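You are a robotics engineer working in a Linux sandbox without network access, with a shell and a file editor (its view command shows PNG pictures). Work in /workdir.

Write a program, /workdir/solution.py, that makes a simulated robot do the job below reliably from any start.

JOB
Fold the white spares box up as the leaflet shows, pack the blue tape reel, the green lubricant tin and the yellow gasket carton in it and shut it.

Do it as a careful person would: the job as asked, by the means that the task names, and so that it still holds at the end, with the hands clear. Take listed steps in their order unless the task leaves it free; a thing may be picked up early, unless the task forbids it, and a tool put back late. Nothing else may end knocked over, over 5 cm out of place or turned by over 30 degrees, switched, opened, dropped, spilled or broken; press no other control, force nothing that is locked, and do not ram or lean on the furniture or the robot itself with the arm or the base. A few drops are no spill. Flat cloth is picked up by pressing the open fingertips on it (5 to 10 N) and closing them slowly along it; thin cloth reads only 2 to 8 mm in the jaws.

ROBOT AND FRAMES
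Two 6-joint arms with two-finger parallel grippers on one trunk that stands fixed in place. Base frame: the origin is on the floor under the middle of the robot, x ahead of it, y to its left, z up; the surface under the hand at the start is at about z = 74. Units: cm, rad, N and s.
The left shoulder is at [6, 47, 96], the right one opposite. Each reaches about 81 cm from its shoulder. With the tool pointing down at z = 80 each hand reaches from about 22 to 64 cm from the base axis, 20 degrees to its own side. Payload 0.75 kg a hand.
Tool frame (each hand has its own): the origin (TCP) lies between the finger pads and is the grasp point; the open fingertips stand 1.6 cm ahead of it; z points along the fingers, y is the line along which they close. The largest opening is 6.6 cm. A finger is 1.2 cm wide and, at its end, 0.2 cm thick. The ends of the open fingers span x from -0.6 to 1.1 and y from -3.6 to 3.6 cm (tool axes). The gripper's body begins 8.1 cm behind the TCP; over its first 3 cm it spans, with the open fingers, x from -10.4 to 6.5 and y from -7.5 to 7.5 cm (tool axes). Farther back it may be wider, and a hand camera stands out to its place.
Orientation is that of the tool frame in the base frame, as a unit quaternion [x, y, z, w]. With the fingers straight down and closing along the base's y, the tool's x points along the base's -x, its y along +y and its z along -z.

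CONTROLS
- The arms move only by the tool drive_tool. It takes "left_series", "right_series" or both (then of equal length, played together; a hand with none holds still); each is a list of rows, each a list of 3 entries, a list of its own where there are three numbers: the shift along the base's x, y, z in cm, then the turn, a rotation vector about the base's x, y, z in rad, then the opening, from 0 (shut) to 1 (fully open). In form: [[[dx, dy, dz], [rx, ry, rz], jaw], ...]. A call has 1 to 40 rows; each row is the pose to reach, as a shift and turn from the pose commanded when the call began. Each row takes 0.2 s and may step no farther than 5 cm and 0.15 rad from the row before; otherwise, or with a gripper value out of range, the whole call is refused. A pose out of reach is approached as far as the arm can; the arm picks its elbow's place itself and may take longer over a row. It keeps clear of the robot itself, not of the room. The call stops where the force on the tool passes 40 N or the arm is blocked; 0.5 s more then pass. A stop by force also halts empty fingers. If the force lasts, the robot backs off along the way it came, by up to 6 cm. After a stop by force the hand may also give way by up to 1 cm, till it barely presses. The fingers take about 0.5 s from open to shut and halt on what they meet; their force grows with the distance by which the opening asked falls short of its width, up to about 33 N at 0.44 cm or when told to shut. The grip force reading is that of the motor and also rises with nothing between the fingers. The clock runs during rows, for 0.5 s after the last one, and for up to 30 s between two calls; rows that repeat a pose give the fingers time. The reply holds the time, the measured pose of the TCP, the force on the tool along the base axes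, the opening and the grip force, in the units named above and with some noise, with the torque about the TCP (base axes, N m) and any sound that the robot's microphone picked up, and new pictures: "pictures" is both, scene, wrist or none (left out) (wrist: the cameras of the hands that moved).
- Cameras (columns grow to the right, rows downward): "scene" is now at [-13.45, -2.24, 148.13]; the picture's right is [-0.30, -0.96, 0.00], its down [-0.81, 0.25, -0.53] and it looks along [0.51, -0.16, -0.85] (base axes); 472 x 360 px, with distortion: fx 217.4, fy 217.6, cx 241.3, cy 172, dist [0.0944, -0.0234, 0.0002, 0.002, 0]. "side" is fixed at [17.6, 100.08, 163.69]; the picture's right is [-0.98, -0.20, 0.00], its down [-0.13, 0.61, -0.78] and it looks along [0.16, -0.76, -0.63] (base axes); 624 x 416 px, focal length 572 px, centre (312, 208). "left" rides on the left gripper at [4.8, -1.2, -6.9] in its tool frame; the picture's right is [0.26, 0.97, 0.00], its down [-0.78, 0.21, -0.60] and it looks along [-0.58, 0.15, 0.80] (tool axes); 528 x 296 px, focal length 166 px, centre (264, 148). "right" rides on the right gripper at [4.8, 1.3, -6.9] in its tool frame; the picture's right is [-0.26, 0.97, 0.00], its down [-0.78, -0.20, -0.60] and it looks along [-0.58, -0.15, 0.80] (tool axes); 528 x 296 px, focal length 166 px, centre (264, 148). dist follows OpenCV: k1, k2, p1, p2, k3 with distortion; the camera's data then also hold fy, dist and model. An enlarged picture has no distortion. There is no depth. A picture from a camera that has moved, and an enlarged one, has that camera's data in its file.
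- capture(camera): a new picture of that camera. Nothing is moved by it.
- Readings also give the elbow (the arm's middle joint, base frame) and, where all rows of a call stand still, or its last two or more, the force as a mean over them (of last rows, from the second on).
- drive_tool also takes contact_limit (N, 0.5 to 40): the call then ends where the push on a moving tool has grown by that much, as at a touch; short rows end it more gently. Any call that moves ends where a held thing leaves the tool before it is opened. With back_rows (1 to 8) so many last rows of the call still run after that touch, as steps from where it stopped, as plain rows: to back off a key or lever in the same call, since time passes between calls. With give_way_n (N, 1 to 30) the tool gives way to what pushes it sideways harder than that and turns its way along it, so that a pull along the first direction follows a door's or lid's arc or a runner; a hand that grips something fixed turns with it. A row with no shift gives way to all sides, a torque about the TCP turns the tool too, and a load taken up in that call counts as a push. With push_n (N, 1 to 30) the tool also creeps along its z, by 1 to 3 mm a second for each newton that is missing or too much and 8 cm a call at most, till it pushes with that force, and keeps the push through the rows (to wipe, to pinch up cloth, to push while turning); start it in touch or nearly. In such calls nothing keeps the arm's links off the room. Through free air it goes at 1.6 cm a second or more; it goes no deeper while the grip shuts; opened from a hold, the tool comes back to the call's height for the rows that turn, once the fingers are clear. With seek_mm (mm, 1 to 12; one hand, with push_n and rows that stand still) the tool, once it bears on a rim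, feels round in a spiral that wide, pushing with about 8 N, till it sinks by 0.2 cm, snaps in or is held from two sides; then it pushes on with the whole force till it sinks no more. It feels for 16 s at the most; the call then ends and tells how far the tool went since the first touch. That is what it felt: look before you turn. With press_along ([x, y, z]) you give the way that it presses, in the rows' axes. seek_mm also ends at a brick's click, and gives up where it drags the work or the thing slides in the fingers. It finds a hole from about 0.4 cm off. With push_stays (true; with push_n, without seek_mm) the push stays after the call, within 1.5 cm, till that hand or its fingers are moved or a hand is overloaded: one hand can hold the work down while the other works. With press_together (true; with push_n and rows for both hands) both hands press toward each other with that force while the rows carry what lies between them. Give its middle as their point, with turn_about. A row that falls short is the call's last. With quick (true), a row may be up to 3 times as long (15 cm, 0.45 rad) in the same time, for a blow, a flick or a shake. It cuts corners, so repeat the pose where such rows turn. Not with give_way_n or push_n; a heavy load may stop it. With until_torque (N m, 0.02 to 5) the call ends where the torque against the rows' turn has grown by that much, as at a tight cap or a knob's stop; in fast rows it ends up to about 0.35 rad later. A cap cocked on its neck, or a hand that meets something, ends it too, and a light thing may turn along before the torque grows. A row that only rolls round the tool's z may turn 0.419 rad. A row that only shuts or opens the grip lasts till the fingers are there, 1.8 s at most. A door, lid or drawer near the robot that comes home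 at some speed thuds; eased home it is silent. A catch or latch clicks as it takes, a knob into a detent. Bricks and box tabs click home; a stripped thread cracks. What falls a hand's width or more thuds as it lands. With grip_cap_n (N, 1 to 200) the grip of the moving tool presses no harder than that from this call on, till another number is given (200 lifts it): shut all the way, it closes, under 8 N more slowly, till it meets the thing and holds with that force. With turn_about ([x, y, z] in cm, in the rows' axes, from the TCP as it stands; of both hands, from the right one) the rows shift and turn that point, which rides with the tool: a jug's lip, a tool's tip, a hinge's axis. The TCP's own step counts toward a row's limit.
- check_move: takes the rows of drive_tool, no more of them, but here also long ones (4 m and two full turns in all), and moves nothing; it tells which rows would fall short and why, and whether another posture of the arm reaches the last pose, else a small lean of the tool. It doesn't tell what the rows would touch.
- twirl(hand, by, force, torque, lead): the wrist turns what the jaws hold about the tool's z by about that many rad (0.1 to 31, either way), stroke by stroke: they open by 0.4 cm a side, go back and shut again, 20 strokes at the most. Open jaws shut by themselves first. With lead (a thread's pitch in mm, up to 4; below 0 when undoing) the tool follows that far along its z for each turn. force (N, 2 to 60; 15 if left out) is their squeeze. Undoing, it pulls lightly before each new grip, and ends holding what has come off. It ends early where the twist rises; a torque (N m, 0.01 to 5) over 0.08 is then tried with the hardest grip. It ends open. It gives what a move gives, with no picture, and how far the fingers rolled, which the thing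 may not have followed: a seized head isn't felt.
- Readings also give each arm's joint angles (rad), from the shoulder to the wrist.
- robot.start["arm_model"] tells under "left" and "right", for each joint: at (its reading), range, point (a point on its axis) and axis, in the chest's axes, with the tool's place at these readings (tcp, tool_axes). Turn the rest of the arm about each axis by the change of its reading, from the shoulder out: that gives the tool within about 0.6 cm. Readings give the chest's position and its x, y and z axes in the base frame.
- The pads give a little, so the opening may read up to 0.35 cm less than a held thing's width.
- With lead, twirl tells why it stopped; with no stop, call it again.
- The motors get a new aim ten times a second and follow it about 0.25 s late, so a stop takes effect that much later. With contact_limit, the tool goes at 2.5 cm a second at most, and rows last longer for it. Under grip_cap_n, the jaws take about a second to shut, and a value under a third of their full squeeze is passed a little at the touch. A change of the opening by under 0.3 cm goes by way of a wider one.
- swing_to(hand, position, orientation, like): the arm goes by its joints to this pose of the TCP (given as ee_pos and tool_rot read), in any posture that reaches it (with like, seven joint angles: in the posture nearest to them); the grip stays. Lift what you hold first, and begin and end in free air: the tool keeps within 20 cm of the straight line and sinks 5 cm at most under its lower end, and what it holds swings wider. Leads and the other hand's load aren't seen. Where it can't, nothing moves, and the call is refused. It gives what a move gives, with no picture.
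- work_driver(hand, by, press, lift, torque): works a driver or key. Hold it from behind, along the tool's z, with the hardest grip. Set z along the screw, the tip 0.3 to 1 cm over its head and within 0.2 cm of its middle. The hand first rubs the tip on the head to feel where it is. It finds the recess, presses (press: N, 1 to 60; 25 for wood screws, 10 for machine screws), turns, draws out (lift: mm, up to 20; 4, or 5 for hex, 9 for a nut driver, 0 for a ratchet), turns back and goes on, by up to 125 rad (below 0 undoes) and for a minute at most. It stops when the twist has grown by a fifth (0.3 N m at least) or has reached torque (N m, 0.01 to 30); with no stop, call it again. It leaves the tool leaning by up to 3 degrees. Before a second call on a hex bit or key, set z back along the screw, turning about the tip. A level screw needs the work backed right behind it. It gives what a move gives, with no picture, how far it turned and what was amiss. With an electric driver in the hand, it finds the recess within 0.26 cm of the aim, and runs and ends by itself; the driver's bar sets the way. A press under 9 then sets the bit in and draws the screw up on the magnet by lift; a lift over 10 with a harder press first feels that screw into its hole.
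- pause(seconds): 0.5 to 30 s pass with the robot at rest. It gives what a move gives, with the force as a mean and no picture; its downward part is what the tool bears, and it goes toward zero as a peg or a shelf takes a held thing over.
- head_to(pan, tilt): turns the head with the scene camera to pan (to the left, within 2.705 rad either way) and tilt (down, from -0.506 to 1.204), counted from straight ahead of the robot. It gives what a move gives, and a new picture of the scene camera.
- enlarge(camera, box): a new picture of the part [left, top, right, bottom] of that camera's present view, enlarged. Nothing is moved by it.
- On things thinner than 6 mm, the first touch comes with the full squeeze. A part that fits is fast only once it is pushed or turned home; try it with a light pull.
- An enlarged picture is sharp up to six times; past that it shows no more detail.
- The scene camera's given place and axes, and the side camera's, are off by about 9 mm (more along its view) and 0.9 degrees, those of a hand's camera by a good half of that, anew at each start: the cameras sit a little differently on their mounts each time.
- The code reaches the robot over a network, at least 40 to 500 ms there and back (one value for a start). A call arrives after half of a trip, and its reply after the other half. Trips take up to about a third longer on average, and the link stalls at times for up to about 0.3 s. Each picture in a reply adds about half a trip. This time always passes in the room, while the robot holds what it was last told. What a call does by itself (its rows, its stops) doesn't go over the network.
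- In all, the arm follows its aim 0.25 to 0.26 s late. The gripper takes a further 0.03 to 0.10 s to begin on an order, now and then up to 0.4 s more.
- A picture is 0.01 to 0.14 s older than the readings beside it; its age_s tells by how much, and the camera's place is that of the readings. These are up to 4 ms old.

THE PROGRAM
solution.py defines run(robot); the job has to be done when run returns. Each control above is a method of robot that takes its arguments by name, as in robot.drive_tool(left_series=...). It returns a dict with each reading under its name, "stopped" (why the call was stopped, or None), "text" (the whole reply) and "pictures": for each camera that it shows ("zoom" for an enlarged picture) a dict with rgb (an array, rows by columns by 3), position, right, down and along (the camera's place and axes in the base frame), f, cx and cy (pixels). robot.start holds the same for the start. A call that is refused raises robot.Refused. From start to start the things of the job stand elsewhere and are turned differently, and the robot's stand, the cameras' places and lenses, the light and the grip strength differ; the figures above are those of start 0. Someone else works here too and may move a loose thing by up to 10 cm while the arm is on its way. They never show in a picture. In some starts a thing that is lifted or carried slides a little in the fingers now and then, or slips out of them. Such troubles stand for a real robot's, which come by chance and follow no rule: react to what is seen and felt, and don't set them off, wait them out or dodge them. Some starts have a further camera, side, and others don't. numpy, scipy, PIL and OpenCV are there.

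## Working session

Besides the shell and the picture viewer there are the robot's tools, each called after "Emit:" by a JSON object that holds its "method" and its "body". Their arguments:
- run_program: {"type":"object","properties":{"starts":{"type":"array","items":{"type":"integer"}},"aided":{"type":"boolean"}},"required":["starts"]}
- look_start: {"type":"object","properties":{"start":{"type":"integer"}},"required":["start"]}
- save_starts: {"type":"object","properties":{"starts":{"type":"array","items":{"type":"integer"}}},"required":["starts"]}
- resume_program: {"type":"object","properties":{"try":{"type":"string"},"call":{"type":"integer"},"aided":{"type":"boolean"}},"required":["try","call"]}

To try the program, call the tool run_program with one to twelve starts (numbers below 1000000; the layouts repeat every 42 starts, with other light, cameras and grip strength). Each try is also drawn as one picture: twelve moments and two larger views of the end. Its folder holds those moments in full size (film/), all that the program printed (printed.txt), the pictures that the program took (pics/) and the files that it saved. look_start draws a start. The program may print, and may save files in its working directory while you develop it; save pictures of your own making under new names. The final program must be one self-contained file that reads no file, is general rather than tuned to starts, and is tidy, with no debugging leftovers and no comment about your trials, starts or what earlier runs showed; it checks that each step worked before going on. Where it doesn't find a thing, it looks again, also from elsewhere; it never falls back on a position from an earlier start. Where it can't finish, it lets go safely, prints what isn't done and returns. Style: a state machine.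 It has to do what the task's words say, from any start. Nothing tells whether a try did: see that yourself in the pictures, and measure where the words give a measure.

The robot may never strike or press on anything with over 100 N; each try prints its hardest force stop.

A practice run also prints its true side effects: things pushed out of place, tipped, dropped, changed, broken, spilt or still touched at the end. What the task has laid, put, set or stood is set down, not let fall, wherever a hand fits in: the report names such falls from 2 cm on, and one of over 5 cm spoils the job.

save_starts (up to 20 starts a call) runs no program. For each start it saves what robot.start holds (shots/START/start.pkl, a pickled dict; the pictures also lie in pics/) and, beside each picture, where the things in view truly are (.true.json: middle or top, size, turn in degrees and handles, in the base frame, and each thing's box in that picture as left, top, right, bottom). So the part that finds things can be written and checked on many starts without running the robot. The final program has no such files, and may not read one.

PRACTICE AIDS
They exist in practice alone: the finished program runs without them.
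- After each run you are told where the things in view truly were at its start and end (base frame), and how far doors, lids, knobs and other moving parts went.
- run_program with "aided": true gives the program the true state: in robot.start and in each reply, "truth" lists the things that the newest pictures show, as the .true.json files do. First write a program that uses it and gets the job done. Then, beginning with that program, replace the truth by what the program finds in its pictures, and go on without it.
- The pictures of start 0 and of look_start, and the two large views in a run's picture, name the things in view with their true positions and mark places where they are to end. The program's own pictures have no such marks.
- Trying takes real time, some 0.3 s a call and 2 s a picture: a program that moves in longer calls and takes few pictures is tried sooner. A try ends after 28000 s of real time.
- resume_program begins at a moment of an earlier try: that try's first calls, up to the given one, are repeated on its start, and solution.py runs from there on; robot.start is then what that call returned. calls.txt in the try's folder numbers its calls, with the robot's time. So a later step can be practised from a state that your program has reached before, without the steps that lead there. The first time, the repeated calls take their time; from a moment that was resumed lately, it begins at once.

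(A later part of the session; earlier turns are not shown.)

```bash
cd /workdir; cat src/find.py; cat src/arm.py | sed -n 60,239p
```

```text
# ---------------------------------------------------------------- finding things on the table
MAP_X, MAP_Y, MAP_STEP = (5.0, 80.0), (-45.0, 65.0), 0.25
STAND_EDGE, STAND_TOP = 19.5, 85.5


def map_points(height):
    x, y = np.meshgrid(np.arange(*MAP_X, MAP_STEP), np.arange(*MAP_Y, MAP_STEP), indexing='ij')
    return np.dstack([x, y, np.full_like(x, height)])


def map_cells(points):
    return (np.asarray(points)[..., :2] - [MAP_X[0], MAP_Y[0]]) / MAP_STEP


def disc(diameter):
    return cv2.getStructuringElement(cv2.MORPH_ELLIPSE, (int(diameter / MAP_STEP) | 1,) * 2)


def morph(mask, how, diameter):
    return cv2.morphologyEx(mask.astype(np.uint8), how, disc(diameter)) > 0


def distances(mask):
    return cv2.distanceTransform((~mask).astype(np.uint8), cv2.DIST_L2, 5) * MAP_STEP


def find_blank(view):
    """The flat blank, as the turn and place at which its outline best parts white from table brown."""
    px = view.project(map_points(TABLE + CARD))
    light, brown = view.sample(view.light, px), view.sample(view.brown, px)
    seen = view.inside(px)
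    white_level = np.percentile(light[seen], 95)
    white = (light > white_level - 0.45) & seen
    table = (brown > np.median(brown[white]) + 0.25) & ~white & seen
    half = int(30 / MAP_STEP)
    white, table = (np.pad(m.astype(np.float32), half) for m in (white, table))
    best = (-np.inf,)
    for yaw in np.radians(np.arange(-180, 180, 4)):
        shape = np.zeros((2 * half + 1,) * 2, np.uint8)
        for _, _, _, outline in PANELS.values():
            corners = np.array(outline) @ turn([0, 0, yaw])[:2, :2].T / MAP_STEP + half
            cv2.fillPoly(shape, [np.round(corners[:, ::-1]).astype(np.int32)], 1)
        ring = (cv2.dilate(shape, np.ones((13, 13), np.uint8)) - shape).astype(np.float32)
        shape = shape.astype(np.float32)
        score = (cv2.matchTemplate(white, 0.3 * shape - ring, cv2.TM_CCORR)
                 + cv2.matchTemplate(table, ring - 1.5 * shape, cv2.TM_CCORR))
        i, j = np.unravel_index(np.argmax(score), score.shape)
        if score[i, j] > best[0]:
            best = (score[i, j], MAP_X[0] + i * MAP_STEP, MAP_Y[0] + j * MAP_STEP, yaw)
    return Box([best[1], best[2], TABLE], best[3]), best[0] * MAP_STEP ** 2


class Thing:
    """One of the things to pack: a flat block with rounded corners, told by its colour. Its place is under its middle."""

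    def __init__(self, name, size, rounding, colour, slot):
        self.name, self.size, self.rounding, self.colour, self.slot = name, np.array(size), rounding, colour, np.array(slot)
        self.round, self.radius = rounding > 1, np.mean(size[:2]) / 2 + (rounding < 1)
        self.place, self.yaw, self.inside = None, 0.0, False

    def solid(self, place, yaw):
        """Points round its lower and upper rim."""
        a = np.linspace(0, 2 * np.pi, 32, endpoint=False) + 0.1
        out = np.c_[np.cos(a), np.sin(a)]
        rim = np.sign(out) * (self.size[:2] / 2 - self.rounding) + self.rounding * out
        return np.vstack([np.c_[rim, np.full(len(a), h)] for h in (0, self.size[2])]) @ turn(UP * yaw).T + place

    def gap(self, points):
        """How far each point is from it."""
        p = (points - self.place) @ turn(UP * self.yaw)
        beside = np.linalg.norm(np.maximum(np.abs(p[..., :2]) - self.size[:2] / 2 + self.rounding, 0), axis=-1) - self.rounding
        return np.maximum(beside, p[..., 2] - self.size[2])

    def pixels(self, view):
        return cv2.morphologyEx(self.colour(*view.hues()).astype(np.uint8), cv2.MORPH_OPEN, np.ones((2, 2), np.uint8), anchor=(0, 0))

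    def guesses(self, view, mask, near, within):
        """The places and turns at which its top best covers the pixels of its colour."""
        points = map_points(TABLE + 0.8 * self.size[2])
        px = view.project(points)
        top = morph((view.sample(mask, px) > 0) & view.inside(px), cv2.MORPH_CLOSE, 1.0).astype(np.float32)
        cells = MAP_STEP * np.dstack([*np.mgrid[-22:23, -22:23], np.full((45, 45), -99)])
        probe, scores = copy(self), []
        yaws = [0.0] if self.round else np.radians(np.arange(0, 180, 15))
        for probe.place, probe.yaw in product([np.zeros(3)], yaws):
            gap = probe.gap(cells)
            kernel = (gap < 0) - 1.0 * ((gap > 0.7) & (gap < 1.7))
            scores.append(cv2.filter2D(top, -1, kernel / np.sum(gap < 0)))
        score = np.max(scores, 0) * (np.linalg.norm(points[..., :2] - near[:2], axis=2) < within)
        for _ in range(4):
            cell = np.unravel_index(np.argmax(score), score.shape)
            if score[cell] < 0.3:
                return
            yield points[cell] * [1, 1, 0], yaws[np.argmax([s[cell] for s in scores])]
            score[np.linalg.norm(points - points[cell], axis=2) < 3] = 0

    def match(self, view, mask, place, yaw):
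        """Moves its outline onto that of the coloured patch there: (misfit in cm, place, turn)."""
        window = np.zeros(mask.shape, np.uint8)
        grown = place + (self.solid(place, yaw) - place) * [1.3, 1.3, 1]
        cv2.fillConvexPoly(window, cv2.convexHull(np.round(view.project(grown)).astype(np.int32)), 1)
        patch = np.argwhere(mask & window)[:, ::-1]
        if len(patch) < 20:
            return np.inf, place, yaw
        a = np.linspace(0, 2 * np.pi, 36, endpoint=False)
        ways = np.array([np.cos(a), np.sin(a)])
        scale = np.linalg.norm(place - view.eye) / view.f[0]

        def reach(x):
            return scale * (view.project(self.solid(np.r_[x[:2], place[2]], x[2])) @ ways).max(0)

        seen, x = scale * ((patch @ ways).max(0) + 0.5), np.r_[place[:2], yaw]
        for _ in range(10):
            miss = seen - reach(x)
            miss -= np.clip(np.median(miss[:18] + miss[18:]) / 2, -scale, 0)      # a blurred rim loses its colour
            J = np.array([reach(x + 0.02 * e) - reach(x - 0.02 * e) for e in np.eye(3)]).T / 0.04
            weight = 1 / (1 + (miss / 0.15) ** 2)
            x += np.linalg.solve(J.T @ (J * weight[:, None]) + 0.3 * np.eye(3), J.T @ (weight * miss))
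        return np.mean(np.minimum(np.abs(miss), 0.8)), np.r_[x[:2], place[2]], x[2]

    def find(self, view, box, near, within):
        """Looks for it within so many cm of a place; tells whether it was found."""
        mask = self.pixels(view)
        found = [self.match(view, mask, place + (box.origin[2] + CARD * box.holds(place)) * UP, yaw)
                 for place, yaw in self.guesses(view, mask, near, within)]
        misfit, place, yaw = min(found, key=lambda f: f[0], default=(np.inf, None, 0))
        self.misfits = [round(float(f[0]), 2) for f in found]  #dev
        if misfit < 0.3:
            self.place, self.yaw, self.inside = place, yaw, box.holds(place)
        return misfit < 0.3


def things():
    return [Thing('blue tape reel', (5.0, 5.0, 1.6), 2.5, lambda red, yellow: yellow < -0.2, (-5.0, -0.9)),
            Thing('green lubricant tin', (4.4, 4.4, 1.7), 2.2, lambda red, yellow: (red < -0.15) & (yellow > 0.05), (-1.0, 2.8)),
            Thing('yellow gasket carton', (6.2, 4.2, 1.8), 0.05, lambda red, yellow: (yellow > 0.52) & (red < 0.3), (4.4, -1.2))]


class Clutter:
    """What else stands on the table. Small things count as low; large ones, such as the leaflet, as rising steeply from their rim."""
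    LOW = 3.4

    def __init__(self, view, box, things):
        points = map_points(TABLE)
        px = view.project(points)
        light, red, yellow = (view.sample(image, px) for image in (view.light, *view.hues()))
        hidden = STAND_EDGE + (STAND_EDGE - view.eye[0]) * (STAND_TOP - TABLE) / (view.eye[2] - STAND_TOP)
        self.seen = view.inside(px) & (points[..., 0] > hidden)
        own = np.zeros(light.shape, np.uint8)
        for solid in [box.world(np.c_[p[3], np.zeros(len(p[3]))]) for p in PANELS.values()] + [t.solid(t.place, t.yaw) for t in things]:
            cv2.fillConvexPoly(own, cv2.convexHull(np.round(map_cells(view.on_table(solid))[:, ::-1]).astype(np.int32)), 1)
        known = self.seen & ~morph(own, cv2.MORPH_DILATE, 2.2)
        wood = (red > 0.09) & (yellow > 0.03) & (yellow < 0.5)
        near = known & (points[..., 0] < 58)
        grey_bench = (wood & near).sum(0) < 0.3 * near.sum(0)
        self.wood_edge = MAP_Y[0] + MAP_STEP * np.argmax(np.cumsum(np.where(grey_bench, 1, -1) * near.any(0)))
        light, red, yellow = (image - np.where(grey_bench, *(np.median(image[near & side]) if np.any(near & side) else 0 for side in (grey_bench, wood)))
                              for image in (light, red, yellow))
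        rough = cv2.morphologyEx(light, cv2.MORPH_GRADIENT, disc(0.75))
        free = np.where(grey_bench, (np.hypot(red, yellow) < 0.075) & (light < 0.35) & (rough < 0.13), wood & (rough < 0.24)) & (light > -0.8)
        seam = morph(np.tile(grey_bench, (len(light), 1)), cv2.MORPH_GRADIENT, 3)
        taken = morph(known & ~seam & ~morph(free | ~known, cv2.MORPH_OPEN, 2.25), cv2.MORPH_OPEN, 1.75)
        large = morph(taken, cv2.MORPH_OPEN, 9)
        self.tall = distances(large) - np.minimum(distances(~large), 6)
        first = int(map_cells([hidden, 0])[0]) + 1
        taken[:first] = taken[first:first + int(6 / MAP_STEP)].any(0)
        self.low = distances(taken)

    def gap(self, points):
        """How far each point is from the clutter."""
        i, j = np.moveaxis(np.clip(np.round(map_cells(points)), 0, np.array(self.low.shape) - 1).astype(int), -1, 0)
        above = points[..., 2] - TABLE - self.LOW
        return np.minimum(np.maximum(self.low[i, j], above), self.tall[i, j] + 0.25 * np.maximum(above, 0))
            step = turn(axis * angle)
            t, R = t + R @ (point - step @ point), R @ step
        return R @ self.p0 + t, R @ self.R0, np.array(points), np.array(dirs)

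    def jacobian(self, q):
        tip, _, points, dirs = self.forward(q)
        return np.r_[np.cross(dirs, tip - points).T, dirs.T]

    def solve(self, tip, R, seed):
        """Joint angles near the seed for this pose, or None."""
        q = np.array(seed, float)
        for _ in range(50):
            p, S, points, dirs = self.forward(q)
            error = np.r_[tip - p, 20 * rotvec(R @ S.T)]
            if np.linalg.norm(error) < 0.02:
                return q
            J = np.r_[np.cross(dirs, p - points).T, 20 * dirs.T]
            step = np.linalg.solve(J.T @ J + 0.5 * np.eye(6), J.T @ error)
            q = np.clip(q + step * min(1, 0.4 / np.abs(step).max()), *self.limits.T)
        return None

    def strain(self, tip, R, seed):
        """Joint angles for a place at the edge of the reach, with the tool leaning a little from R, or None."""
        q = np.array(seed, float)
        low, high = self.limits.T.copy()
        low[2] = max(low[2], min(0.3, q[2]))
        for _ in range(60):
            p, S = self.forward(q)[:2]
            error, J = np.r_[tip - p, 2 * rotvec(R @ S.T)], self.jacobian(q) * np.repeat([1, 2], 3)[:, None]
            way = J.T @ error
            J[:, ((q <= low) & (way < 0)) | ((q >= high) & (way > 0))] = 0
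            q = np.clip(q + np.linalg.solve(J.T @ J + 4 * np.eye(6), J.T @ error), low, high)
        return q if np.linalg.norm(error[:3]) < 0.2 and np.linalg.norm(error[3:]) < 0.5 else None

    def posture(self, tip, R):
        """Joint angles for this pose with the elbow up and the forearm rolled least, or None."""
        wrist = tip - R[:, 2] * np.linalg.norm(self.p0 - self.points[4]) - self.points[1]
        if np.linalg.norm(wrist) > 60.0:
            return None
        was = self.points[4] - self.points[1]
        seed = np.array([0, 0.6, 1.3, 0, 1.0, 0])
        seed[0] = self.home[0] + self.axes[0, 2] * (np.arctan2(wrist[1], wrist[0]) - np.arctan2(was[1], was[0]))
        S, dirs = self.forward(seed)[1::2]
        x = S.T @ R[:, 0]
        seed[5] = np.clip(np.arctan2(x[1], x[0]) * np.sign(dirs[5] @ S[:, 2]), -2.9, 2.9)
        return self.solve(tip, R, seed)

    def finger(self, side):
        """The tip of the finger on the tool's +y (1) or -y (-1) side."""
        return self.tip + side * self.width / 2 * self.R[:, 1]

    def view(self, pic, q=None, slack=(0.12, 0.005), offsets=None):
        """The hand camera's picture, placed where the camera truly is."""
        q = self.q if q is None else q
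        tip, R = self.forward(q)[:2]
        read_tip, read_R = self.forward(q - self.offsets)[:2]
        view = View(pic, slack, tip)
        mount = turn(self.mount[3:])
        view.R = R @ mount @ read_R.T @ view.R
        view.eye = tip + R @ (self.mount[:3] + mount @ read_R.T @ (view.eye - read_tip))
        return view


class Rig:
    """Both arms. Moves are given as true joint angles."""

    def __init__(self, robot):
        self.robot = robot
        self.arms = {hand: Arm(robot.start, hand) for hand in HANDS}
        self.reply, self.clicks = robot.start, 0

    def take(self, reply):
        self.reply = reply
        self.clicks += sum(line.count('click') for line in reply.get('text', '').splitlines() if line.startswith('heard'))
        for arm in self.arms.values():
            arm.read(reply)
        return reply

    def play(self, series, **options):
        """Plays {arm: [(joint angles to command, jaw), ...]}; returns why it was stopped, or None."""
        count = max(len(rows) for rows in series.values())
        series = {arm: (rows + rows[-1:] * count)[:count] for arm, rows in series.items()}
        for _ in range(count // 40 + 6):
            for arm, rows in series.items():
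                tip0, R0 = arm.forward(arm.sent)[:2]
                out = []
                for q, jaw in rows[:40]:
                    tip, R = arm.forward(q)[:2]
                    shift = tip - tip0 - (R - R0) @ TIP
                    out.append([shift.tolist(), rotvec(R @ R0.T).tolist(), float(np.clip(jaw, 0, 1))])
                options[arm.hand + '_series'] = out
                arm.sent, arm.jaw = q.copy(), jaw
            stopped = self.take(self.robot.drive_tool(**options))['stopped']
            slipped = re.search(r'row (\d+).*left the tool', stopped or '')
            if stopped and not slipped:
                break
            for arm, rows in series.items():
                series[arm] = rows[max(int(slipped[1]), 1) - 1 if slipped else 40:]
                if slipped or 'approached as far' in self.reply['text']:
                    arm.sent = arm.command(arm.q, arm.width, pushing=not slipped)
                    series[arm][:0] = [(q, jaw) for first, jaw in series[arm][:1] for q in np.linspace(arm.sent, first, 5)[1:-1]]
            if not any(series.values()):
                return None
        for arm in self.arms.values():
            if arm in series or 'force' in stopped:
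                arm.restart()
        return stopped

    def rows(self, arm, path, widths, pushes, step, hold=0):
        """Rows (joint angles to command, jaw) through true postures, none much longer than `step`."""
        def split(q0, q1, size):
            (p0, R0), (p1, R1) = arm.forward(q0)[:2], arm.forward(q1)[:2]
            n = int(np.ceil(max(np.linalg.norm(p1 - p0) / size, np.linalg.norm(rotvec(R1 @ R0.T)) / min(0.11, 0.06 * size),
                                np.abs(q1 - q0).max() / min(0.1, 0.06 * size), 1)))
            return [q0 + (q1 - q0) * i / n for i in range(1, n + 1)]

        rows = [(arm.sent, arm.jaw)]
        for waypoint, width, arm.push in zip(path, np.broadcast_to(widths, len(path)), np.broadcast_to(pushes, (len(path), 3))):
            commands, was = [rows[-1][0]], rows[-1][1] * OPENING
            for q in split(arm.goal, waypoint, step):
                arm.advance(q)
                commands += split(commands[-1], arm.command(q, width or arm.width), step + 0.5)
            stages = max(1, int(abs(width - was) / 0.5))      # the jaw is quicker than the arm, so it follows in stages
            shares = np.floor(np.linspace(0, stages, len(commands))[1:]) / stages
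            rows += [(c, (was + share * (width - was)) / OPENING) for c, share in zip(commands[1:], shares)]
        return rows[1:] + rows[-1:] * hold

    def line(self, arm, poses, seed=None):
        """True joint angles along straight lines through these (tip, R); R may be None to keep it."""
        q = arm.goal if seed is None else seed
        out = []
        for tip, R in poses:
            p0, R0 = arm.forward(q)[:2]
            R = R0 if R is None else R
            spin = rotvec(R @ R0.T)
            n = int(np.ceil(max(np.linalg.norm(tip - p0) / 2.0, np.linalg.norm(spin) / 0.1, 1)))
            for i in range(1, n + 1):
                goal = (p0 + (tip - p0) * i / n, turn(spin * i / n) @ R0, q)
                q = arm.solve(*goal)
                q = arm.strain(*goal) if q is None else q
                if q is None:
                    raise Failed(f'the {arm.hand} hand cannot reach {np.round(tip, 1)}')
                out.append(q)
        return out

    def follow(self, arm, path, step=1.0, width=None, push=None, hold=0, **options):
        """Goes through true joint angles; the opening to ask and the push are one for all or one for each."""
        rows = self.rows(arm, path, arm.jaw * OPENING if width is None else width, arm.push if push is None else push, step, hold)
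        return self.play({arm: rows}, **options)

    def move(self, arm, *poses, **options):
        return self.follow(arm, self.line(arm, poses), **options)

    def shift(self, arm, by, **options):
        return self.move(arm, (arm.forward(arm.goal)[0] + by, None), **options)

    def anchor(self, arm):
        """Takes the measured posture for the goal of the command that stands."""
        arm.goal = arm.q.copy()
        arm.sent = arm.command(arm.q, arm.width)

    def settle(self, arm, within=0.12, tries=3):
        """Leads the command on till the fingertips are at their goal."""
        goal = arm.goal
        tip, R = arm.forward(goal)[:2]
        for _ in range(tries):
            if max(np.linalg.norm(tip - arm.tip), 8 * np.linalg.norm(rotvec(R @ arm.R.T))) < within:
                return True
            self.anchor(arm)
            self.follow(arm, [goal])
        return False

    def grip(self, arm, width, hold=1, **options):
        return self.follow(arm, [arm.goal], width=width, hold=hold, **options)

    def bear(self, arm, force, finger=0, **options):
        """Lets the fingertips, or the one on this side, push with this force where they are."""
        arm.trail = np.clip(arm.trail + arm.torques(arm.goal, force - arm.push, np.zeros(3)) / STIFFNESS / FRICTION, -1, 1)
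        arm.push, arm.pushing = np.array(force, float), finger
        return self.follow(arm, [arm.goal], **options)
```

```bash
cd /workdir; cat tools/ms.sh; for r in 6 7 9; do echo "=== $r"; awk '/== close/{k++} k==1' runs/092_start$r/log.txt | cut -c1-210 | head -75; done
```

```text
#!/bin/bash
# one line per turn
python3 - "$@" <<'P'
import sys,re,glob
d=sys.argv[1]; pat=sys.argv[2] if len(sys.argv)>2 else '.'; lim=int(sys.argv[3]) if len(sys.argv)>3 else 99
txt=open(f'/workdir/runs/{d}/log.txt').read(); k=0
for blk in txt.split('== ')[1:]:
    L=blk.split('\n'); h=L[0].split()
    if not re.match(pat,h[0]) or len(L)<3: continue
    k+=1
    if k>lim: break
    o=f'{h[0][:5]} c{h[2]} '
    for l in L[1:]:
        l=re.sub(r'\[-?\d+ r[\d.]+ [\d.]+\]','',l).strip()
        if l.startswith(('lift','pair','move','carry','tip')): o+=' '.join(re.split(r'[\[(]',l)[0].replace('the ','').replace('pair ','').split())+(' '+re.findall(r'\[ ?([\d.]+)',l)[0] if l.startswith('pair') else '')+' '
        elif l.startswith('see'):
            m=re.match(r'see \d+ \(\[(.*?), (.*?), .*?\], (.*?), (.*?)\)(.*)',l); last=f'-> {m[1]},{m[2]},{float(m[3]):.0f}{m[5]} ' if m else '-> ? '
            if l==[x.strip() for x in L if x.strip().startswith('see')][-1]: o+=last
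        elif l.startswith(('Could','STOP','SOUND','VISION','travel')): o+='|'+l[:(40 if l.startswith('STOP') else 90)]+'| '
    print(o)
P
=== 6
== close call 1058 t 2246 real 1939 spot [35.   0.7 -6.9  0. ]
      price None 1.6
   pair shut the lid left [1.5 0.7 0.8 6.2] [0 1 0] hold [ 0.  -5.2  4.9] [ 0.    0.59 -0.81] 0
   travel via 1 0.1 -0.2
[12.5 11.7] [12.4 11.6] [12.4 11.6] [-1. -0. -4.]   see 1070 ([35.2, 0.7, 74.2], -7.0, 1) lid 2 flap 49
[ 8.8 13.1] [ 8.6 13.4] [ 8.6 13.4] [-3.  4.  1.]   see 1072 ([35.2, 0.7, 74.2], -7.0, 1) lid 4 flap 49
[ 5.6 13.4] [ 5.6 13.4] [ 5.6 13.4] [-4.  4.  1.]   see 1074 ([35.2, 0.7, 74.3], -7.0, 1) lid 5 flap 49
[ 4.3 12.8] [ 4.1 12.8] [ 4.1 12.8] [-3.  4.  2.]   see 1076 ([35.2, 0.7, 74.2], -7.0, 1) back 91 lid 12 flap 49
[ 3.  11.9] [ 3.1 11.9] [ 4.6 10.5] [-3.  4.  3.]   see 1078 ([35.2, 0.7, 74.3], -7.0, 1) back 91 lid 21 flap 49
[ 1.9 10.4] [ 1.9 10.5] [6.8 6.1] [0. 0. 4.]   see 1080 ([35.2, 0.7, 74.2], -7.0, 0) top 82 inner 97 back 91 lid 34 flap 48
[1.8 8.1] [1.9 8.3] [6.8 3.9] [ 1. -0.  6.]   see 1082 ([35.2, 0.7, 74.1], -7.0, 0) back 91 lid 48 flap 48
 l [-0.    1.52  7.33] [-0.01  6.42  2.95] goal [-0.01  3.71  5.31] F [-4.  4.  3.] w 6.58 ff 0.1
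   see 1085 ([35.2, 0.7, 74.1], -7.0, 0) back 91 lid 58 flap 48
 l [-0.03  1.09  6.62] [-0.01  5.98  2.21] goal [-0.    3.71  4.27] F [-2.  2.  5.] w 6.59 ff 0.7
   see 1087 ([35.2, 0.7, 74.1], -7.0, 0) back 91 lid 68 flap 48
 l [-0.1   1.28  6.22] [-0.11  6.18  1.83] goal [-0.    3.7   4.28] F [ 4. -2. -0.] w 6.58 ff 0.7
 r [ 0.02 -6.37  6.83] goal [-0.   -6.34  6.82] F [-2. -4.  3.] w 0.0 ff 0.3
   see 1093 ([35.2, 0.6, 74.1], -7.0, 0) back 90 lid 71 flap 52
 l [-0.19  1.29  6.26] [-0.19  6.18  1.86] goal [-0.    3.7   4.27] F [ 3. -3. -4.] w 6.59 ff 0.2
 r [ 0.13 -5.94  6.5 ] goal [-0.01 -5.91  6.47] F [-3. -6.  2.] w 0.0 ff 0.1
   see 1095 ([35.2, 0.9, 74.1], -6.0, 0) back 86 lid 76 flap 55
 l [0.04 1.5  6.08] [0.05 6.47 1.71] goal [-0.    3.7   4.28] F [ 2. -0. -3.] w 6.62 ff 0.7
 r [ 0.06 -5.51  6.21] goal [-0.01 -5.37  6.18] F [-2. -7.  3.] w 0.0 ff 0.0
   see 1097 ([35.4, 1.3, 74.1], -7.0, 0) back 85 lid 78 flap 60
 l [0.39 1.61 6.32] [0.35 6.56 1.92] goal [0.   3.7  4.28] F [ 5.  1. -4.] w 6.62 ff 0.6
 r [ 0.25 -5.01  6.12] goal [-0.01 -5.    6.11] F [ -3. -10.   2.] w 0.0 ff 0.0
   see 1099 ([35.6, 1.9, 74.1], -7.0, 0) back 85 lid 77 flap 76
 l [0.2  1.45 6.31] [0.17 6.36 1.87] goal [0.   3.7  4.28] F [ 6.  1. -4.] w 6.62 ff 0.6
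 r [ 0.23 -5.11  6.21] goal [-0.01 -5.    6.11] F [ -3. -10.   3.] w 0.0 ff 0.0
   see 1101 ([35.6, 2.2, 74.1], -7.0, 0) back 85 lid 77 flap 80
 l [0.35 1.5  6.22] [0.31 6.38 1.75] goal [-0.    3.7   3.72] F [2. 7. 5.] w 6.62 ff 0.5
 r [ 0.27 -4.92  6.18] goal [ 0.   -5.14  5.09] F [ -4. -21.  19.] w 0.0 ff 0.2
   see 1103 ([35.7, 2.6, 74.1], -7.0, 0) back 85 lid 77 flap 83
 l [0.6  1.36 6.26] [0.55 6.26 1.8 ] goal [-0.    3.7   3.63] F [2. 8. 6.] w 6.62 ff 0.3
 r [ 0.47 -5.06  6.05] goal [-0.01 -5.16  5.08] F [ -7. -25.  24.] w 0.0 ff 0.1
   see 1105 ([35.9, 2.9, 74.1], -7.0, 0) top 90 inner 89 back 85 lid 77 flap 83
   STOP 1106 stopped in row 3 (right hand): the force on the tool passed its limit at 42 N (the readings are from after the
Could not shut the lid: it took too much force to tuck the flap in
   travel via 1 0.1 -0.2
   track False 0.68
   see 1116 ([35.9, 4.2, 74.1], -7.0, 0) top 94 inner 86 back 66 lid 45 flap 49
   VISION err [ 0.1 -0.  -0.1  0. ] {'back': -12, 'top': -14, 'inner': 13} 4s
=== 7
== close call 774 t 1646 real 1483 spot [34.3 -0.1 -8.2  0. ]
      price None 1.9
   pair shut the lid left [1.7 0.7 1.  6.3] [0 1 0] hold [ 0.  -5.2  4.9] [ 0.    0.59 -0.81] 0
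   travel via 1 0.1 -0.2
[12.6 11.7] [12.5 11.7] [12.5 11.7] [ 0.  0. -5.]   see 786 ([34.5, 0.1, 74.2], -7.0, 0) lid 2 flap 48
[ 8.8 13.1] [ 8.7 13.1] [ 8.7 13.1] [-4.  3.  1.]   see 788 ([34.5, 0.1, 74.2], -7.0, 0) lid 4 flap 48
[ 5.6 13.4] [ 5.5 13.5] [ 5.5 13.5] [-4.  4.  1.]   see 790 ([34.5, 0.1, 74.2], -7.0, 1) lid 5 flap 48
[ 4.3 12.8] [ 4.1 12.8] [ 4.1 12.8] [-4.  5.  3.]   see 792 ([34.5, 0.1, 74.2], -7.0, 0) lid 14 flap 48
[ 3.  11.9] [ 3.  12.1] [ 4.4 10.7] [-1.  2.  4.]   see 794 ([34.5, 0.1, 74.2], -8.0, 0) back 91 lid 23 flap 48
[ 1.9 10.4] [ 2.  10.2] [7.  5.8] [0. 1. 4.]   see 796 ([34.5, 0.1, 74.2], -8.0, 0) earBL 90 back 91 lid 36 flap 48
[1.8 8.1] [1.9 8.2] [6.8 3.8] [-4.  1.  6.]   see 798 ([34.5, 0.1, 74.1], -8.0, 0) back 91 lid 49 flap 48
 l [0.13 1.49 7.44] [0.14 6.4  3.04] goal [-0.    3.71  5.31] F [-3.  2.  5.] w 6.59 ff 0.8
   see 801 ([34.5, 0.1, 74.1], -8.0, 0) back 91 lid 58 flap 48
 l [0.07 1.26 6.6 ] [0.08 6.13 2.17] goal [0.   3.7  4.28] F [-1.  2.  6.] w 6.59 ff 0.5
   see 803 ([34.4, 0.1, 74.1], -8.0, 0) back 91 lid 67 flap 48
 l [0.01 1.33 6.27] [-0.01  6.26  1.91] goal [0.   3.7  4.28] F [1. 1. 0.] w 6.58 ff 0.5
 r [ 0.04 -6.58  6.69] goal [-0.   -6.35  6.83] F [-2. -4.  3.] w 0.0 ff 25.6
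   see 809 ([34.4, 0.1, 74.1], -8.0, 0) back 90 lid 70 flap 53
 l [-0.05  1.52  6.22] [-0.08  6.41  1.82] goal [0.   3.7  4.28] F [ 4. -1. -2.] w 6.57 ff 0.0
 r [ 0.02 -6.05  6.28] goal [-0.01 -5.91  6.48] F [-3. -8.  3.] w 0.0 ff 25.4
   see 811 ([34.4, 0.1, 74.1], -8.0, 0) back 85 lid 76 flap 60
 l [0.03 1.4  6.33] [0.02 6.31 1.96] goal [-0.    3.7   4.28] F [ 3.  0. -2.] w 6.57 ff 0.0
 r [-0.   -5.52  6.2 ] goal [-0.02 -5.37  6.19] F [-2. -9.  4.] w 0.0 ff 25.7
   see 813 ([34.5, 0.6, 74.1], -8.0, 0) back 85 lid 76 flap 73
 l [0.09 1.48 6.47] [0.06 6.4  2.05] goal [0.   3.7  4.28] F [ 4. -0. -1.] w 6.61 ff 0.2
 r [ 0.06 -5.02  6.1 ] goal [-0.01 -5.    6.11] F [ -2. -10.   2.] w 0.0 ff 26.1
   see 815 ([34.6, 0.9, 74.1], -8.0, 0) back 85 lid 75 flap 86
 l [0.07 1.27 6.5 ] [0.04 6.18 2.07] goal [0.   3.7  4.28] F [ 5.  1. -2.] w 6.61 ff 0.5
 r [ 0.09 -5.06  6.03] goal [ 0.   -5.    6.11] F [ -3. -10.   3.] w 0.0 ff 25.5
   see 817 ([34.7, 1.0, 74.1], -8.0, 0) back 84 lid 74 flap 92
 l [0.13 1.26 6.28] [0.16 6.18 1.86] goal [-0.   3.7  3.9] F [-3.  5.  6.] w 6.62 ff 1.0
 r [-0.05 -5.02  5.51] goal [ 0.   -5.11  5.43] F [-2. -7.  3.] w 0.0 ff 25.6
   see 819 ([34.6, 1.1, 74.1], -8.0, 0) back 85 lid 76 flap 96
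 l [0.09 1.1  6.21] [0.1  6.01 1.77] goal [-0.    3.7   3.69] F [-1.  5.  7.] w 6.62 ff 0.8
 r [-0.06 -4.83  5.29] goal [ 0.   -5.15  5.09] F [ 1. -5.  3.] w 0.0 ff 26.8
   see 821 ([34.6, 1.1, 74.1], -8.0, 0) back 85 lid 78 flap 102
 l [0.05 1.12 6.  ] [0.03 5.99 1.52] goal [-0.    3.7   3.62] F [2. 2. 6.] w 6.62 ff 1.4
 r [-0.14 -5.1   5.06] goal [-0.   -5.15  5.08] F [-1. -4.  1.] w 0.0 ff 25.7
   see 823 ([34.6, 1.1, 74.1], -8.0, 0) back 85 lid 80 flap 96
 l [-0.01  1.17  5.85] [-0.04  6.07  1.39] goal [-0.    3.7   3.42] F [1. 2. 8.] w 6.62 ff 1.0
 r [-0.2  -5.19  4.9 ] goal [ 0.   -5.12  5.04] F [ 0. -3.  0.] w 0.0 ff 25.7
   see 825 ([34.6, 1.2, 74.1], -8.0, 0) back 86 lid 80 flap 95
 l [0.05 1.26 5.66] [0.08 6.18 1.23] goal [-0.    3.7   3.27] F [1. 3. 9.] w 6.62 ff 1.3
 r [-0.15 -5.07  4.95] goal [ 0.  -5.1  5. ] F [-4. -8.  1.] w 0.0 ff 26.2
   see 827 ([34.6, 1.3, 74.1], -8.0, 0) back 86 lid 82 flap 92
   see 829 ([34.6, 1.3, 74.1], -8.0, 0) back 86 lid 84 flap 91
 l [-0.41  1.54  4.4 ] [-0.31  6.48  0.1 ] goal [-0.    3.91  2.57] F [-0.  0. 10.] w 6.55 ff 0.0
   see 831 ([34.3, 1.7, 74.1], -9.0, 0) back 87 lid 94 flap 85
 l [-0.26  1.6   4.54] [-0.24  6.48  0.2 ] goal [0.01 3.91 2.31] F [-6.  7. 16.] w 6.53 ff 0.0
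   see 833 ([34.3, 1.7, 74.1], -9.0, 0) back 87 lid 94 flap 85
 l [-0.29  1.55  4.49] [-0.29  6.38  0.13] goal [0.   3.91 2.3 ] F [-10.  12.  20.] w 6.51 ff 0.0
   see 835 ([34.3, 1.7, 74.1], -9.0, 0) back 87 lid 94 flap 85
   travel via 1 -1.1 -1.4
   track False 0.54
   track False 0.51
   track True 0.6
   see 849 ([34.3, 1.6, 74.1], -9.0, 0) back 87 lid 94 flap 85
   VISION GROSS [   0.     0.1 -179.9    0. ] {'back': -3, 'earBR': -9, 'top': -4, 'earBL': -9, 'wingR': 7, 'inner': 4, 'flap': -27, 'wingL': -21} 27s
=== 9
== close call 890 t 2015 real 1766 spot [34.6  0.4 -5.8  0. ]
      price None 1.5
   pair shut the lid left [1.5 0.7 0.8 6.2] [0 1 0] hold [ 0.  -5.2  4.9] [ 0.    0.59 -0.81] 0
   travel via 1 0.1 -0.2
[12.7 11.6] [12.5 11.7] [12.5 11.7] [-0.  0. -4.]   see 904 ([34.1, 1.2, 74.2], -5.0, 0) lid 2 flap 48
[ 9.  13.1] [ 9.  13.1] [ 9.  13.1] [-4.  3.  2.]   see 906 ([34.1, 1.2, 74.2], -5.0, 0) lid 4 flap 48
[ 5.6 13.4] [ 5.5 13.3] [ 5.6 13.3] [-4.  4.  1.]   see 908 ([34.1, 1.2, 74.2], -5.0, 1) lid 6 flap 48
[ 4.3 12.8] [ 4.1 13. ] [ 4.1 13. ] [-4.  4.  2.]   see 910 ([34.1, 1.2, 74.2], -5.0, 0) lid 11 flap 48
[ 3.  11.9] [ 3.2 11.7] [ 4.7 10.4] [-3.  5.  2.]   see 912 ([34.1, 1.2, 74.3], -5.0, 1) back 91 lid 18 flap 48
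[ 1.9 10.4] [ 1.8 10.6] [6.7 6.1] [ 0. -0.  3.]   see 914 ([34.1, 1.2, 74.2], -5.0, 0) back 91 lid 33 flap 48
[1.8 8.1] [1.9 8.2] [6.8 3.8] [ 1. -0.  4.]   see 916 ([34.1, 1.2, 74.1], -5.0, 0) back 91 lid 46 flap 48
 l [0.18 1.43 7.54] [0.17 6.33 3.12] goal [-0.01  3.7   5.31] F [-3.  4.  5.] w 6.6 ff 0.0
   see 919 ([34.1, 0.9, 74.1], -5.0, 0) back 91 lid 53 flap 48
 l [0.11 1.03 6.81] [0.11 5.92 2.38] goal [0.   3.7  4.28] F [-2.  3.  5.] w 6.6 ff 0.0
   see 921 ([34.1, 0.9, 74.1], -5.0, 0) back 91 lid 62 flap 48
 l [-0.26  1.39  6.24] [-0.27  6.31  1.85] goal [-0.    3.7   4.28] F [1. 0. 2.] w 6.6 ff 0.0
 r [-0.13 -6.5   6.83] goal [-0.   -6.35  6.83] F [-3. -6.  4.] w 0.0 ff 0.1
   see 927 ([34.0, 1.0, 74.1], -5.0, 0) back 89 lid 70 flap 59
 l [-0.13  1.43  6.18] [-0.14  6.35  1.78] goal [-0.    3.7   4.28] F [ 3. -2. -3.] w 6.6 ff 0.0
 r [-0.11 -5.92  6.37] goal [-0.02 -5.91  6.47] F [-3. -8.  2.] w 0.0 ff 0.0
   see 929 ([34.2, 1.6, 74.1], -5.0, 0) back 85 lid 75 flap 64
 l [0.04 1.34 6.37] [0.03 6.25 1.96] goal [-0.    3.7   4.27] F [ 4. -2. -3.] w 6.6 ff 0.0
 r [ 0.06 -5.41  6.15] goal [-0.01 -5.37  6.19] F [-4. -9.  3.] w 0.0 ff 0.0
   see 931 ([34.4, 2.2, 74.1], -5.0, 0) back 84 lid 75 flap 76
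 l [0.21 1.4  6.43] [0.22 6.31 2.02] goal [-0.    3.7   4.28] F [ 4. -0. -3.] w 6.6 ff 0.0
 r [ 0.11 -5.03  6.15] goal [-0.01 -5.    6.11] F [-2. -9.  3.] w 0.0 ff 0.1
   see 933 ([34.5, 2.6, 74.1], -5.0, 0) back 84 lid 74 flap 84
 l [0.16 1.27 6.52] [0.17 6.19 2.12] goal [-0.    3.7   4.28] F [ 3.  0. -5.] w 6.6 ff 0.0
 r [ 0.07 -5.1   6.07] goal [-0.   -5.    6.11] F [ -3. -10.   3.] w 0.0 ff 0.0
   see 935 ([34.4, 2.8, 74.1], -5.0, 0) back 84 lid 74 flap 87
 l [-0.02  1.22  6.32] [-0.05  6.11  1.89] goal [0.   3.7  3.92] F [1. 2. 3.] w 6.6 ff 0.0
 r [ 0.06 -4.85  5.69] goal [-0.   -5.1   5.47] F [-3. -8.  4.] w 0.0 ff 0.1
   see 937 ([34.4, 3.0, 74.1], -5.0, 0) back 85 lid 75 flap 99
 l [-0.07  1.1   6.04] [-0.07  6.01  1.62] goal [-0.    3.7   3.73] F [1. 1. 2.] w 6.6 ff 0.1
 r [-0.11 -4.97  5.19] goal [-0.   -5.14  5.09] F [-1. -7.  3.] w 0.0 ff 0.0
   see 939 ([34.3, 3.2, 74.1], -6.0, 0) back 85 lid 78 flap 97
 l [-0.1   1.08  5.98] [-0.04  5.97  1.54] goal [-0.    3.7   3.46] F [0. 2. 7.] w 6.6 ff 0.3
 r [-0.09 -5.08  5.04] goal [ 0.   -5.16  5.06] F [-1. -7.  2.] w 0.0 ff 0.0
   see 941 ([34.3, 3.2, 74.1], -6.0, 0) back 85 lid 78 flap 98
 l [-0.16  1.03  5.84] [-0.16  5.9   1.37] goal [-0.   3.7  3.4] F [-1.  1.  8.] w 6.6 ff 0.2
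 r [-0.15 -5.26  4.91] goal [ 0.   -5.13  5.03] F [-3. -9.  1.] w 0.0 ff 0.0
   see 943 ([34.3, 3.3, 74.1], -6.0, 0) back 85 lid 79 flap 95
 l [0.07 1.23 5.62] [0.07 6.12 1.18] goal [-0.    3.7   3.26] F [-1.  2.  9.] w 6.6 ff 0.0
 r [-0.01 -5.11  4.91] goal [ 0.  -5.1  5. ] F [-2. -9.  1.] w 0.0 ff 0.0
   see 945 ([34.5, 3.5, 74.1], -5.0, 0) back 86 lid 82 flap 92
   see 947 ([34.5, 3.5, 74.1], -5.0, 0) back 86 lid 83 flap 92
 l [-0.11  1.57  4.47] [-0.05  6.53  0.14] goal [-0.    3.91  2.5 ] F [-0. -1. 10.] w 6.58 ff 0.1
   see 949 ([34.4, 3.9, 74.1], -5.0, 0) back 87 lid 94 flap 85
 l [-0.08  1.67  4.42] [-0.07  6.53  0.06] goal [0.01 3.9  2.31] F [-4.  4. 12.] w 6.53 ff 0.0
   see 951 ([34.4, 3.9, 74.1], -5.0, 0) back 87 lid 94 flap 85
 l [-0.02  1.68  4.49] [-0.01  6.56  0.08] goal [-0.   3.9  2.3] F [-7.  9. 15.] w 6.58 ff 0.0
   see 953 ([34.4, 3.9, 74.1], -5.0, 0) back 87 lid 94 flap 85
 l [-0.01  1.62  4.38] [-0.02  6.52  0.  ] goal [-0.   3.9  2.3] F [-9. 12. 19.] w 6.57 ff 0.1
   see 955 ([34.4, 3.9, 74.1], -5.0, 0) back 87 lid 94 flap 85
   travel via 1 -1.1 -1.4
   track False 0.52
   track False 0.51
   track True 0.57
   see 969 ([34.4, 3.8, 74.1], -5.0, 0) back 87 lid 94 flap 85
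   VISION GROSS [ -0.3   0.1 179.2   0. ] {'back': -3, 'lid': -4, 'earBR': -8, 'top': -3, 'earBL': -8, 'inner': 3, 'flap': -26, 'wingR': -22} 23s
```

```bash
cd /workdir; for r in 6 7 9 15 18 19 21 22 24; do echo "=== $r"; tools/ms.sh 092_start$r close | cut -c1-330; done; echo; for r in 6 7 9 15 18 19 21 22 24; do echo -n "$r: "; awk '/== close/{k++} k==1' runs/092_start$r/log.txt | grep -E "^   see" | sed -E 's/.*\(\[[0-9.]+, ([-0-9.]+),.*\) (.*)/\1 \2/; s/(top|inner|earBL|earBR|wingL|wingR|front) -?[0-9]+ ?//g; s/back /b/; s/ lid /l/; s/ flap /f/' | sed -n 2,14p | tr '\n' '|'; echo; done
```

```text
=== 6
close c1058 shut lid left 1.5 |travel via 1 0.1 -0.2| |STOP 1106 stopped in row 3 (right hand):| |Could not shut the lid: it took too much force to tuck the flap in| |travel via 1 0.1 -0.2| -> 35.9,4.2,-7 top 94 inner 86 back 66 lid 45 flap 49 |VISION err [ 0.1 -0.  -0.1  0. ] {'back': -12, 'top': -14, 'inner': 13} 4s| 
close c1116 shut lid left 1.2 |Could not shut the lid: the finger did not get behind the back wall| |travel via 1 0.0 -0.3| -> 35.9,3.9,-7 earBR 90 back 54 lid 45 wingR 98 flap 49 |VISION err [ 0.1 -0.  -0.2  0. ] {'lid': -3, 'top': -14, 'inner': 14} 5s| 
close c1150 shut lid left 1.2 |STOP 1182 stopped in row 3 (left hand): | |STOP 1190 stopped in row 6 (left hand): | |Could not shut the lid: it took too much force to tuck the flap in| |travel via 1 0.2 -0.1| -> 36.1,1.8,-9 back 53 lid 45 flap 48 |VISION err [ 0.1 -0.1 -0.3  0. ] {'lid': -3, 'top': -13, 'inner': 13} 4s| 
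close c1200 shut lid left 1.3 |Could not shut the lid: the finger did not get behind the back wall| |travel via 1 -0.3 -0.6| -> 36.2,1.4,-10 back 54 lid 45 flap 48 |VISION err [ 0.1 -0.1 -0.2  0. ] {'top': -13, 'inner': 13} 2s| 
close c1237 shut lid left 1.4 |STOP 1269 stopped in row 3 (left hand): | |STOP 1276 stopped in row 6 (left hand): | |Could not shut the lid: it took too much force to tuck the flap in| |travel via 1 0.1 -0.2| -> 36.5,-0.3,-11 back 54 lid 45 flap 48 |VISION err [ 0.1 -0.1 -0.1  0. ] {'top': -13, 'inner': 13} 2s| 
close c1286 shut lid left 1.5 |Could not shut the lid: the finger did not get behind the back wall| |travel via 1 -0.2 -0.5| -> 36.6,-0.8,-13 earBR 91 back 55 lid 47 flap 48 |VISION err [ 0.1 -0.1 -0.2  0. ] {'wingL': 3, 'back': -3, 'top': -14, 'inner': 14} 4s| 
close c1323 shut lid left 1.5 |STOP 1374 stopped in row 2 (right hand):| |Could not shut the lid: it took too much force to tuck the flap in| |travel via 1 0.6 0.3| -> 38.4,3.0,-9 back 67 lid 45 flap 49 |VISION err [ 0.1  0.  -0.2  0. ] {'lid': -4, 'back': -12, 'top': -14, 'inner': 14} 3s| 
close c1384 shut lid left 1. |STOP 1436 stopped in row 3 (right hand):| |Could not shut the lid: it took too much force to tuck the flap in| |travel via 1 0.4 0.1| -> 39.6,7.4,-9 back 66 lid 46 flap 49 |VISION err [ 0.1  0.1 -0.3  0. ] {'lid': -4, 'back': -10, 'top': -14, 'inner': 14} 6s| 
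close c1446 shut lid left 0.8 |Could not shut the lid: the finger did not get behind the back wall| |travel via 1 -0.0 -0.3| 
=== 7
close c774 shut lid left 1.7 |travel via 1 0.1 -0.2| |travel via 1 -1.1 -1.4| -> 34.3,1.6,-9 back 87 lid 94 flap 85 |VISION GROSS [   0.     0.1 -179.9    0. ] {'back': -3, 'earBR': -9, 'top': -4, 'earBL': -| 
close c849 
=== 9
close c890 shut lid left 1.5 |travel via 1 0.1 -0.2| |travel via 1 -1.1 -1.4| -> 34.4,3.8,-5 back 87 lid 94 flap 85 |VISION GROSS [ -0.3   0.1 179.2   0. ] {'back': -3, 'lid': -4, 'earBR': -8, 'top': -3, 'ea| 
close c969 -> 34.4,3.9,-5 back 87 lid 96 flap 83 |VISION GROSS [ -0.3   0.1 179.2   0. ] {'lid': -3, 'top': -3, 'back': -4, 'inner': 3, 'fla| 
close c993 
=== 15
close c941 shut lid left 1.6 |travel via 1 -0.1 -0.4| |travel via 1 -1.1 -1.4| -> 35.0,1.3,-9 back 87 lid 94 flap 86 |VISION err [ 0.2 -0.1 -0.3  0. ] {'top': -3, 'inner': 3, 'flap': -32} 7s| 
close c1015 
=== 18
close c1074 shut lid left 1.6 |travel via 1 0.0 -0.3| |travel via 1 -1.1 -1.4| -> 34.1,2.1,-6 back 87 lid 94 flap 86 |VISION err [-0.   0.7 -0.   0. ] {'back': 8, 'lid': -6, 'flap': -27} 3s| 
close c1150 
=== 19
close c874 shut lid left 1.6 |travel via 1 -0.2 -0.5| |travel via 1 -0.8 -1.1| -> 35.0,1.0,-9 back 87 lid 94 flap 85 |VISION err [ 0.3  0.6 -0.1  0. ] {'back': 8, 'lid': -6, 'top': -3, 'inner': 3, 'flap': -24| 
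close c951 
=== 21
close c785 shut lid left 1.5 |travel via 1 0.0 -0.3| |travel via 1 -1.1 -1.4| -> 34.9,2.3,-8 back 87 lid 94 flap 85 |VISION err [0.  0.4 0.3 0. ] {'back': 3, 'top': -4, 'inner': 4, 'flap': -25, 'wingL': 3} 6| 
close c853 
=== 22
close c954 shut lid left 1.6 |travel via 1 0.1 -0.2| |travel via 1 -1.1 -1.4| -> 34.8,2.0,-9 back 87 lid 94 flap 85 |VISION err [0.3 0.6 0.1 0. ] {'back': 9, 'lid': -7, 'top': -4, 'inner': 4, 'flap': -24} 6s| 
close c1025 
=== 24
close c899 shut lid left 1.6 |travel via 1 -0.1 -0.4| |travel via 1 -1.1 -1.4| -> 34.9,2.2,-7 back 87 lid 94 flap 85 |VISION err [ 0.2  0.1 -0.5  0. ] {'lid': 5, 'flap': -29} 6s| 
close c973 

6: 0.7 b91l68f48|0.6 b90l71f52|0.9 b86l76f55|1.3 b85l78f60|1.9 b85l77f76|2.2 b85l77f80|2.6 b85l77f83|2.9 b85l77f83|4.2 b66l45f49|
7: 0.1 b91l67f48|0.1 b90l70f53|0.1 b85l76f60|0.6 b85l76f73|0.9 b85l75f86|1.0 b84l74f92|1.1 b85l76f96|1.1 b85l78f102|1.1 b85l80f96|1.2 b86l80f95|1.3 b86l82f92|1.3 b86l84f91|1.7 b87l94f85|
9: 0.9 b91l62f48|1.0 b89l70f59|1.6 b85l75f64|2.2 b84l75f76|2.6 b84l74f84|2.8 b84l74f87|3.0 b85l75f99|3.2 b85l78f97|3.2 b85l78f98|3.3 b85l79f95|3.5 b86l82f92|3.5 b86l83f92|3.9 b87l94f85|
15: -0.3 b91l65f49|-0.4 b88l71f57|-0.1 b85l76f63|0.3 b85l76f74|0.7 b85l75f87|0.9 b84l75f90|1.1 b85l76f106|1.1 b85l76f106|1.1 b85l78f104|1.1 b86l80f106|1.2 b86l81f106|1.2 b86l83f92|1.3 b87l94f86|
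18: 0.0 b91l65f48|-0.1 b90l70f55|0.4 b87l76f57|0.8 b85l77f67|1.1 b85l76f82|1.4 b85l76f83|1.6 b85l80f95|1.7 b85l79f96|1.9 b85l80f96|1.9 b86l81f98|2.1 b86l83f96|2.1 b86l83f92|2.1 b87l92f88|
19: -0.4 b91l66f48|-0.3 b90l70f52|-0.1 b86l75f57|0.1 b85l77f64|0.4 b85l77f79|0.7 b85l76f80|0.9 b85l77f87|0.9 b86l80f94|0.9 b86l80f93|0.8 b86l80f100|1.0 b86l86f93|0.9 b86l86f91|0.9 b87l92f87|
21: 0.9 b91l66f48|0.8 b90l69f54|0.9 b86l75f61|1.2 b85l76f75|1.5 b85l76f85|1.7 b85l75f94|1.7 b84l75f108|1.8 b85l76f109|1.9 b86l80f100|2.1 b86l85f91|2.1 b86l85f91|2.4 b87l94f86|2.4 b87l94f85|
22: -0.3 b91l65f48|-0.2 b90l69f56|-0.1 b87l73f62|0.3 b85l76f72|0.7 b85l75f81|1.0 b84l74f85|1.2 b85l77f96|1.3 b85l80f93|1.3 b85l79f94|1.3 b85l79f95|1.4 b85l80f94|1.4 b86l82f93|1.6 b86l87f90|
24: 0.3 b91l67f48|0.2 b90l68f57|0.6 b85l74f61|1.0 b85l75f71|1.4 b84l75f84|1.7 b84l75f86|1.8 b85l77f92|1.9 b85l78f93|2.0 b85l79f93|2.0 b85l79f97|2.1 b86l81f95|2.1 b86l82f92|2.2 b87l94f85|
```

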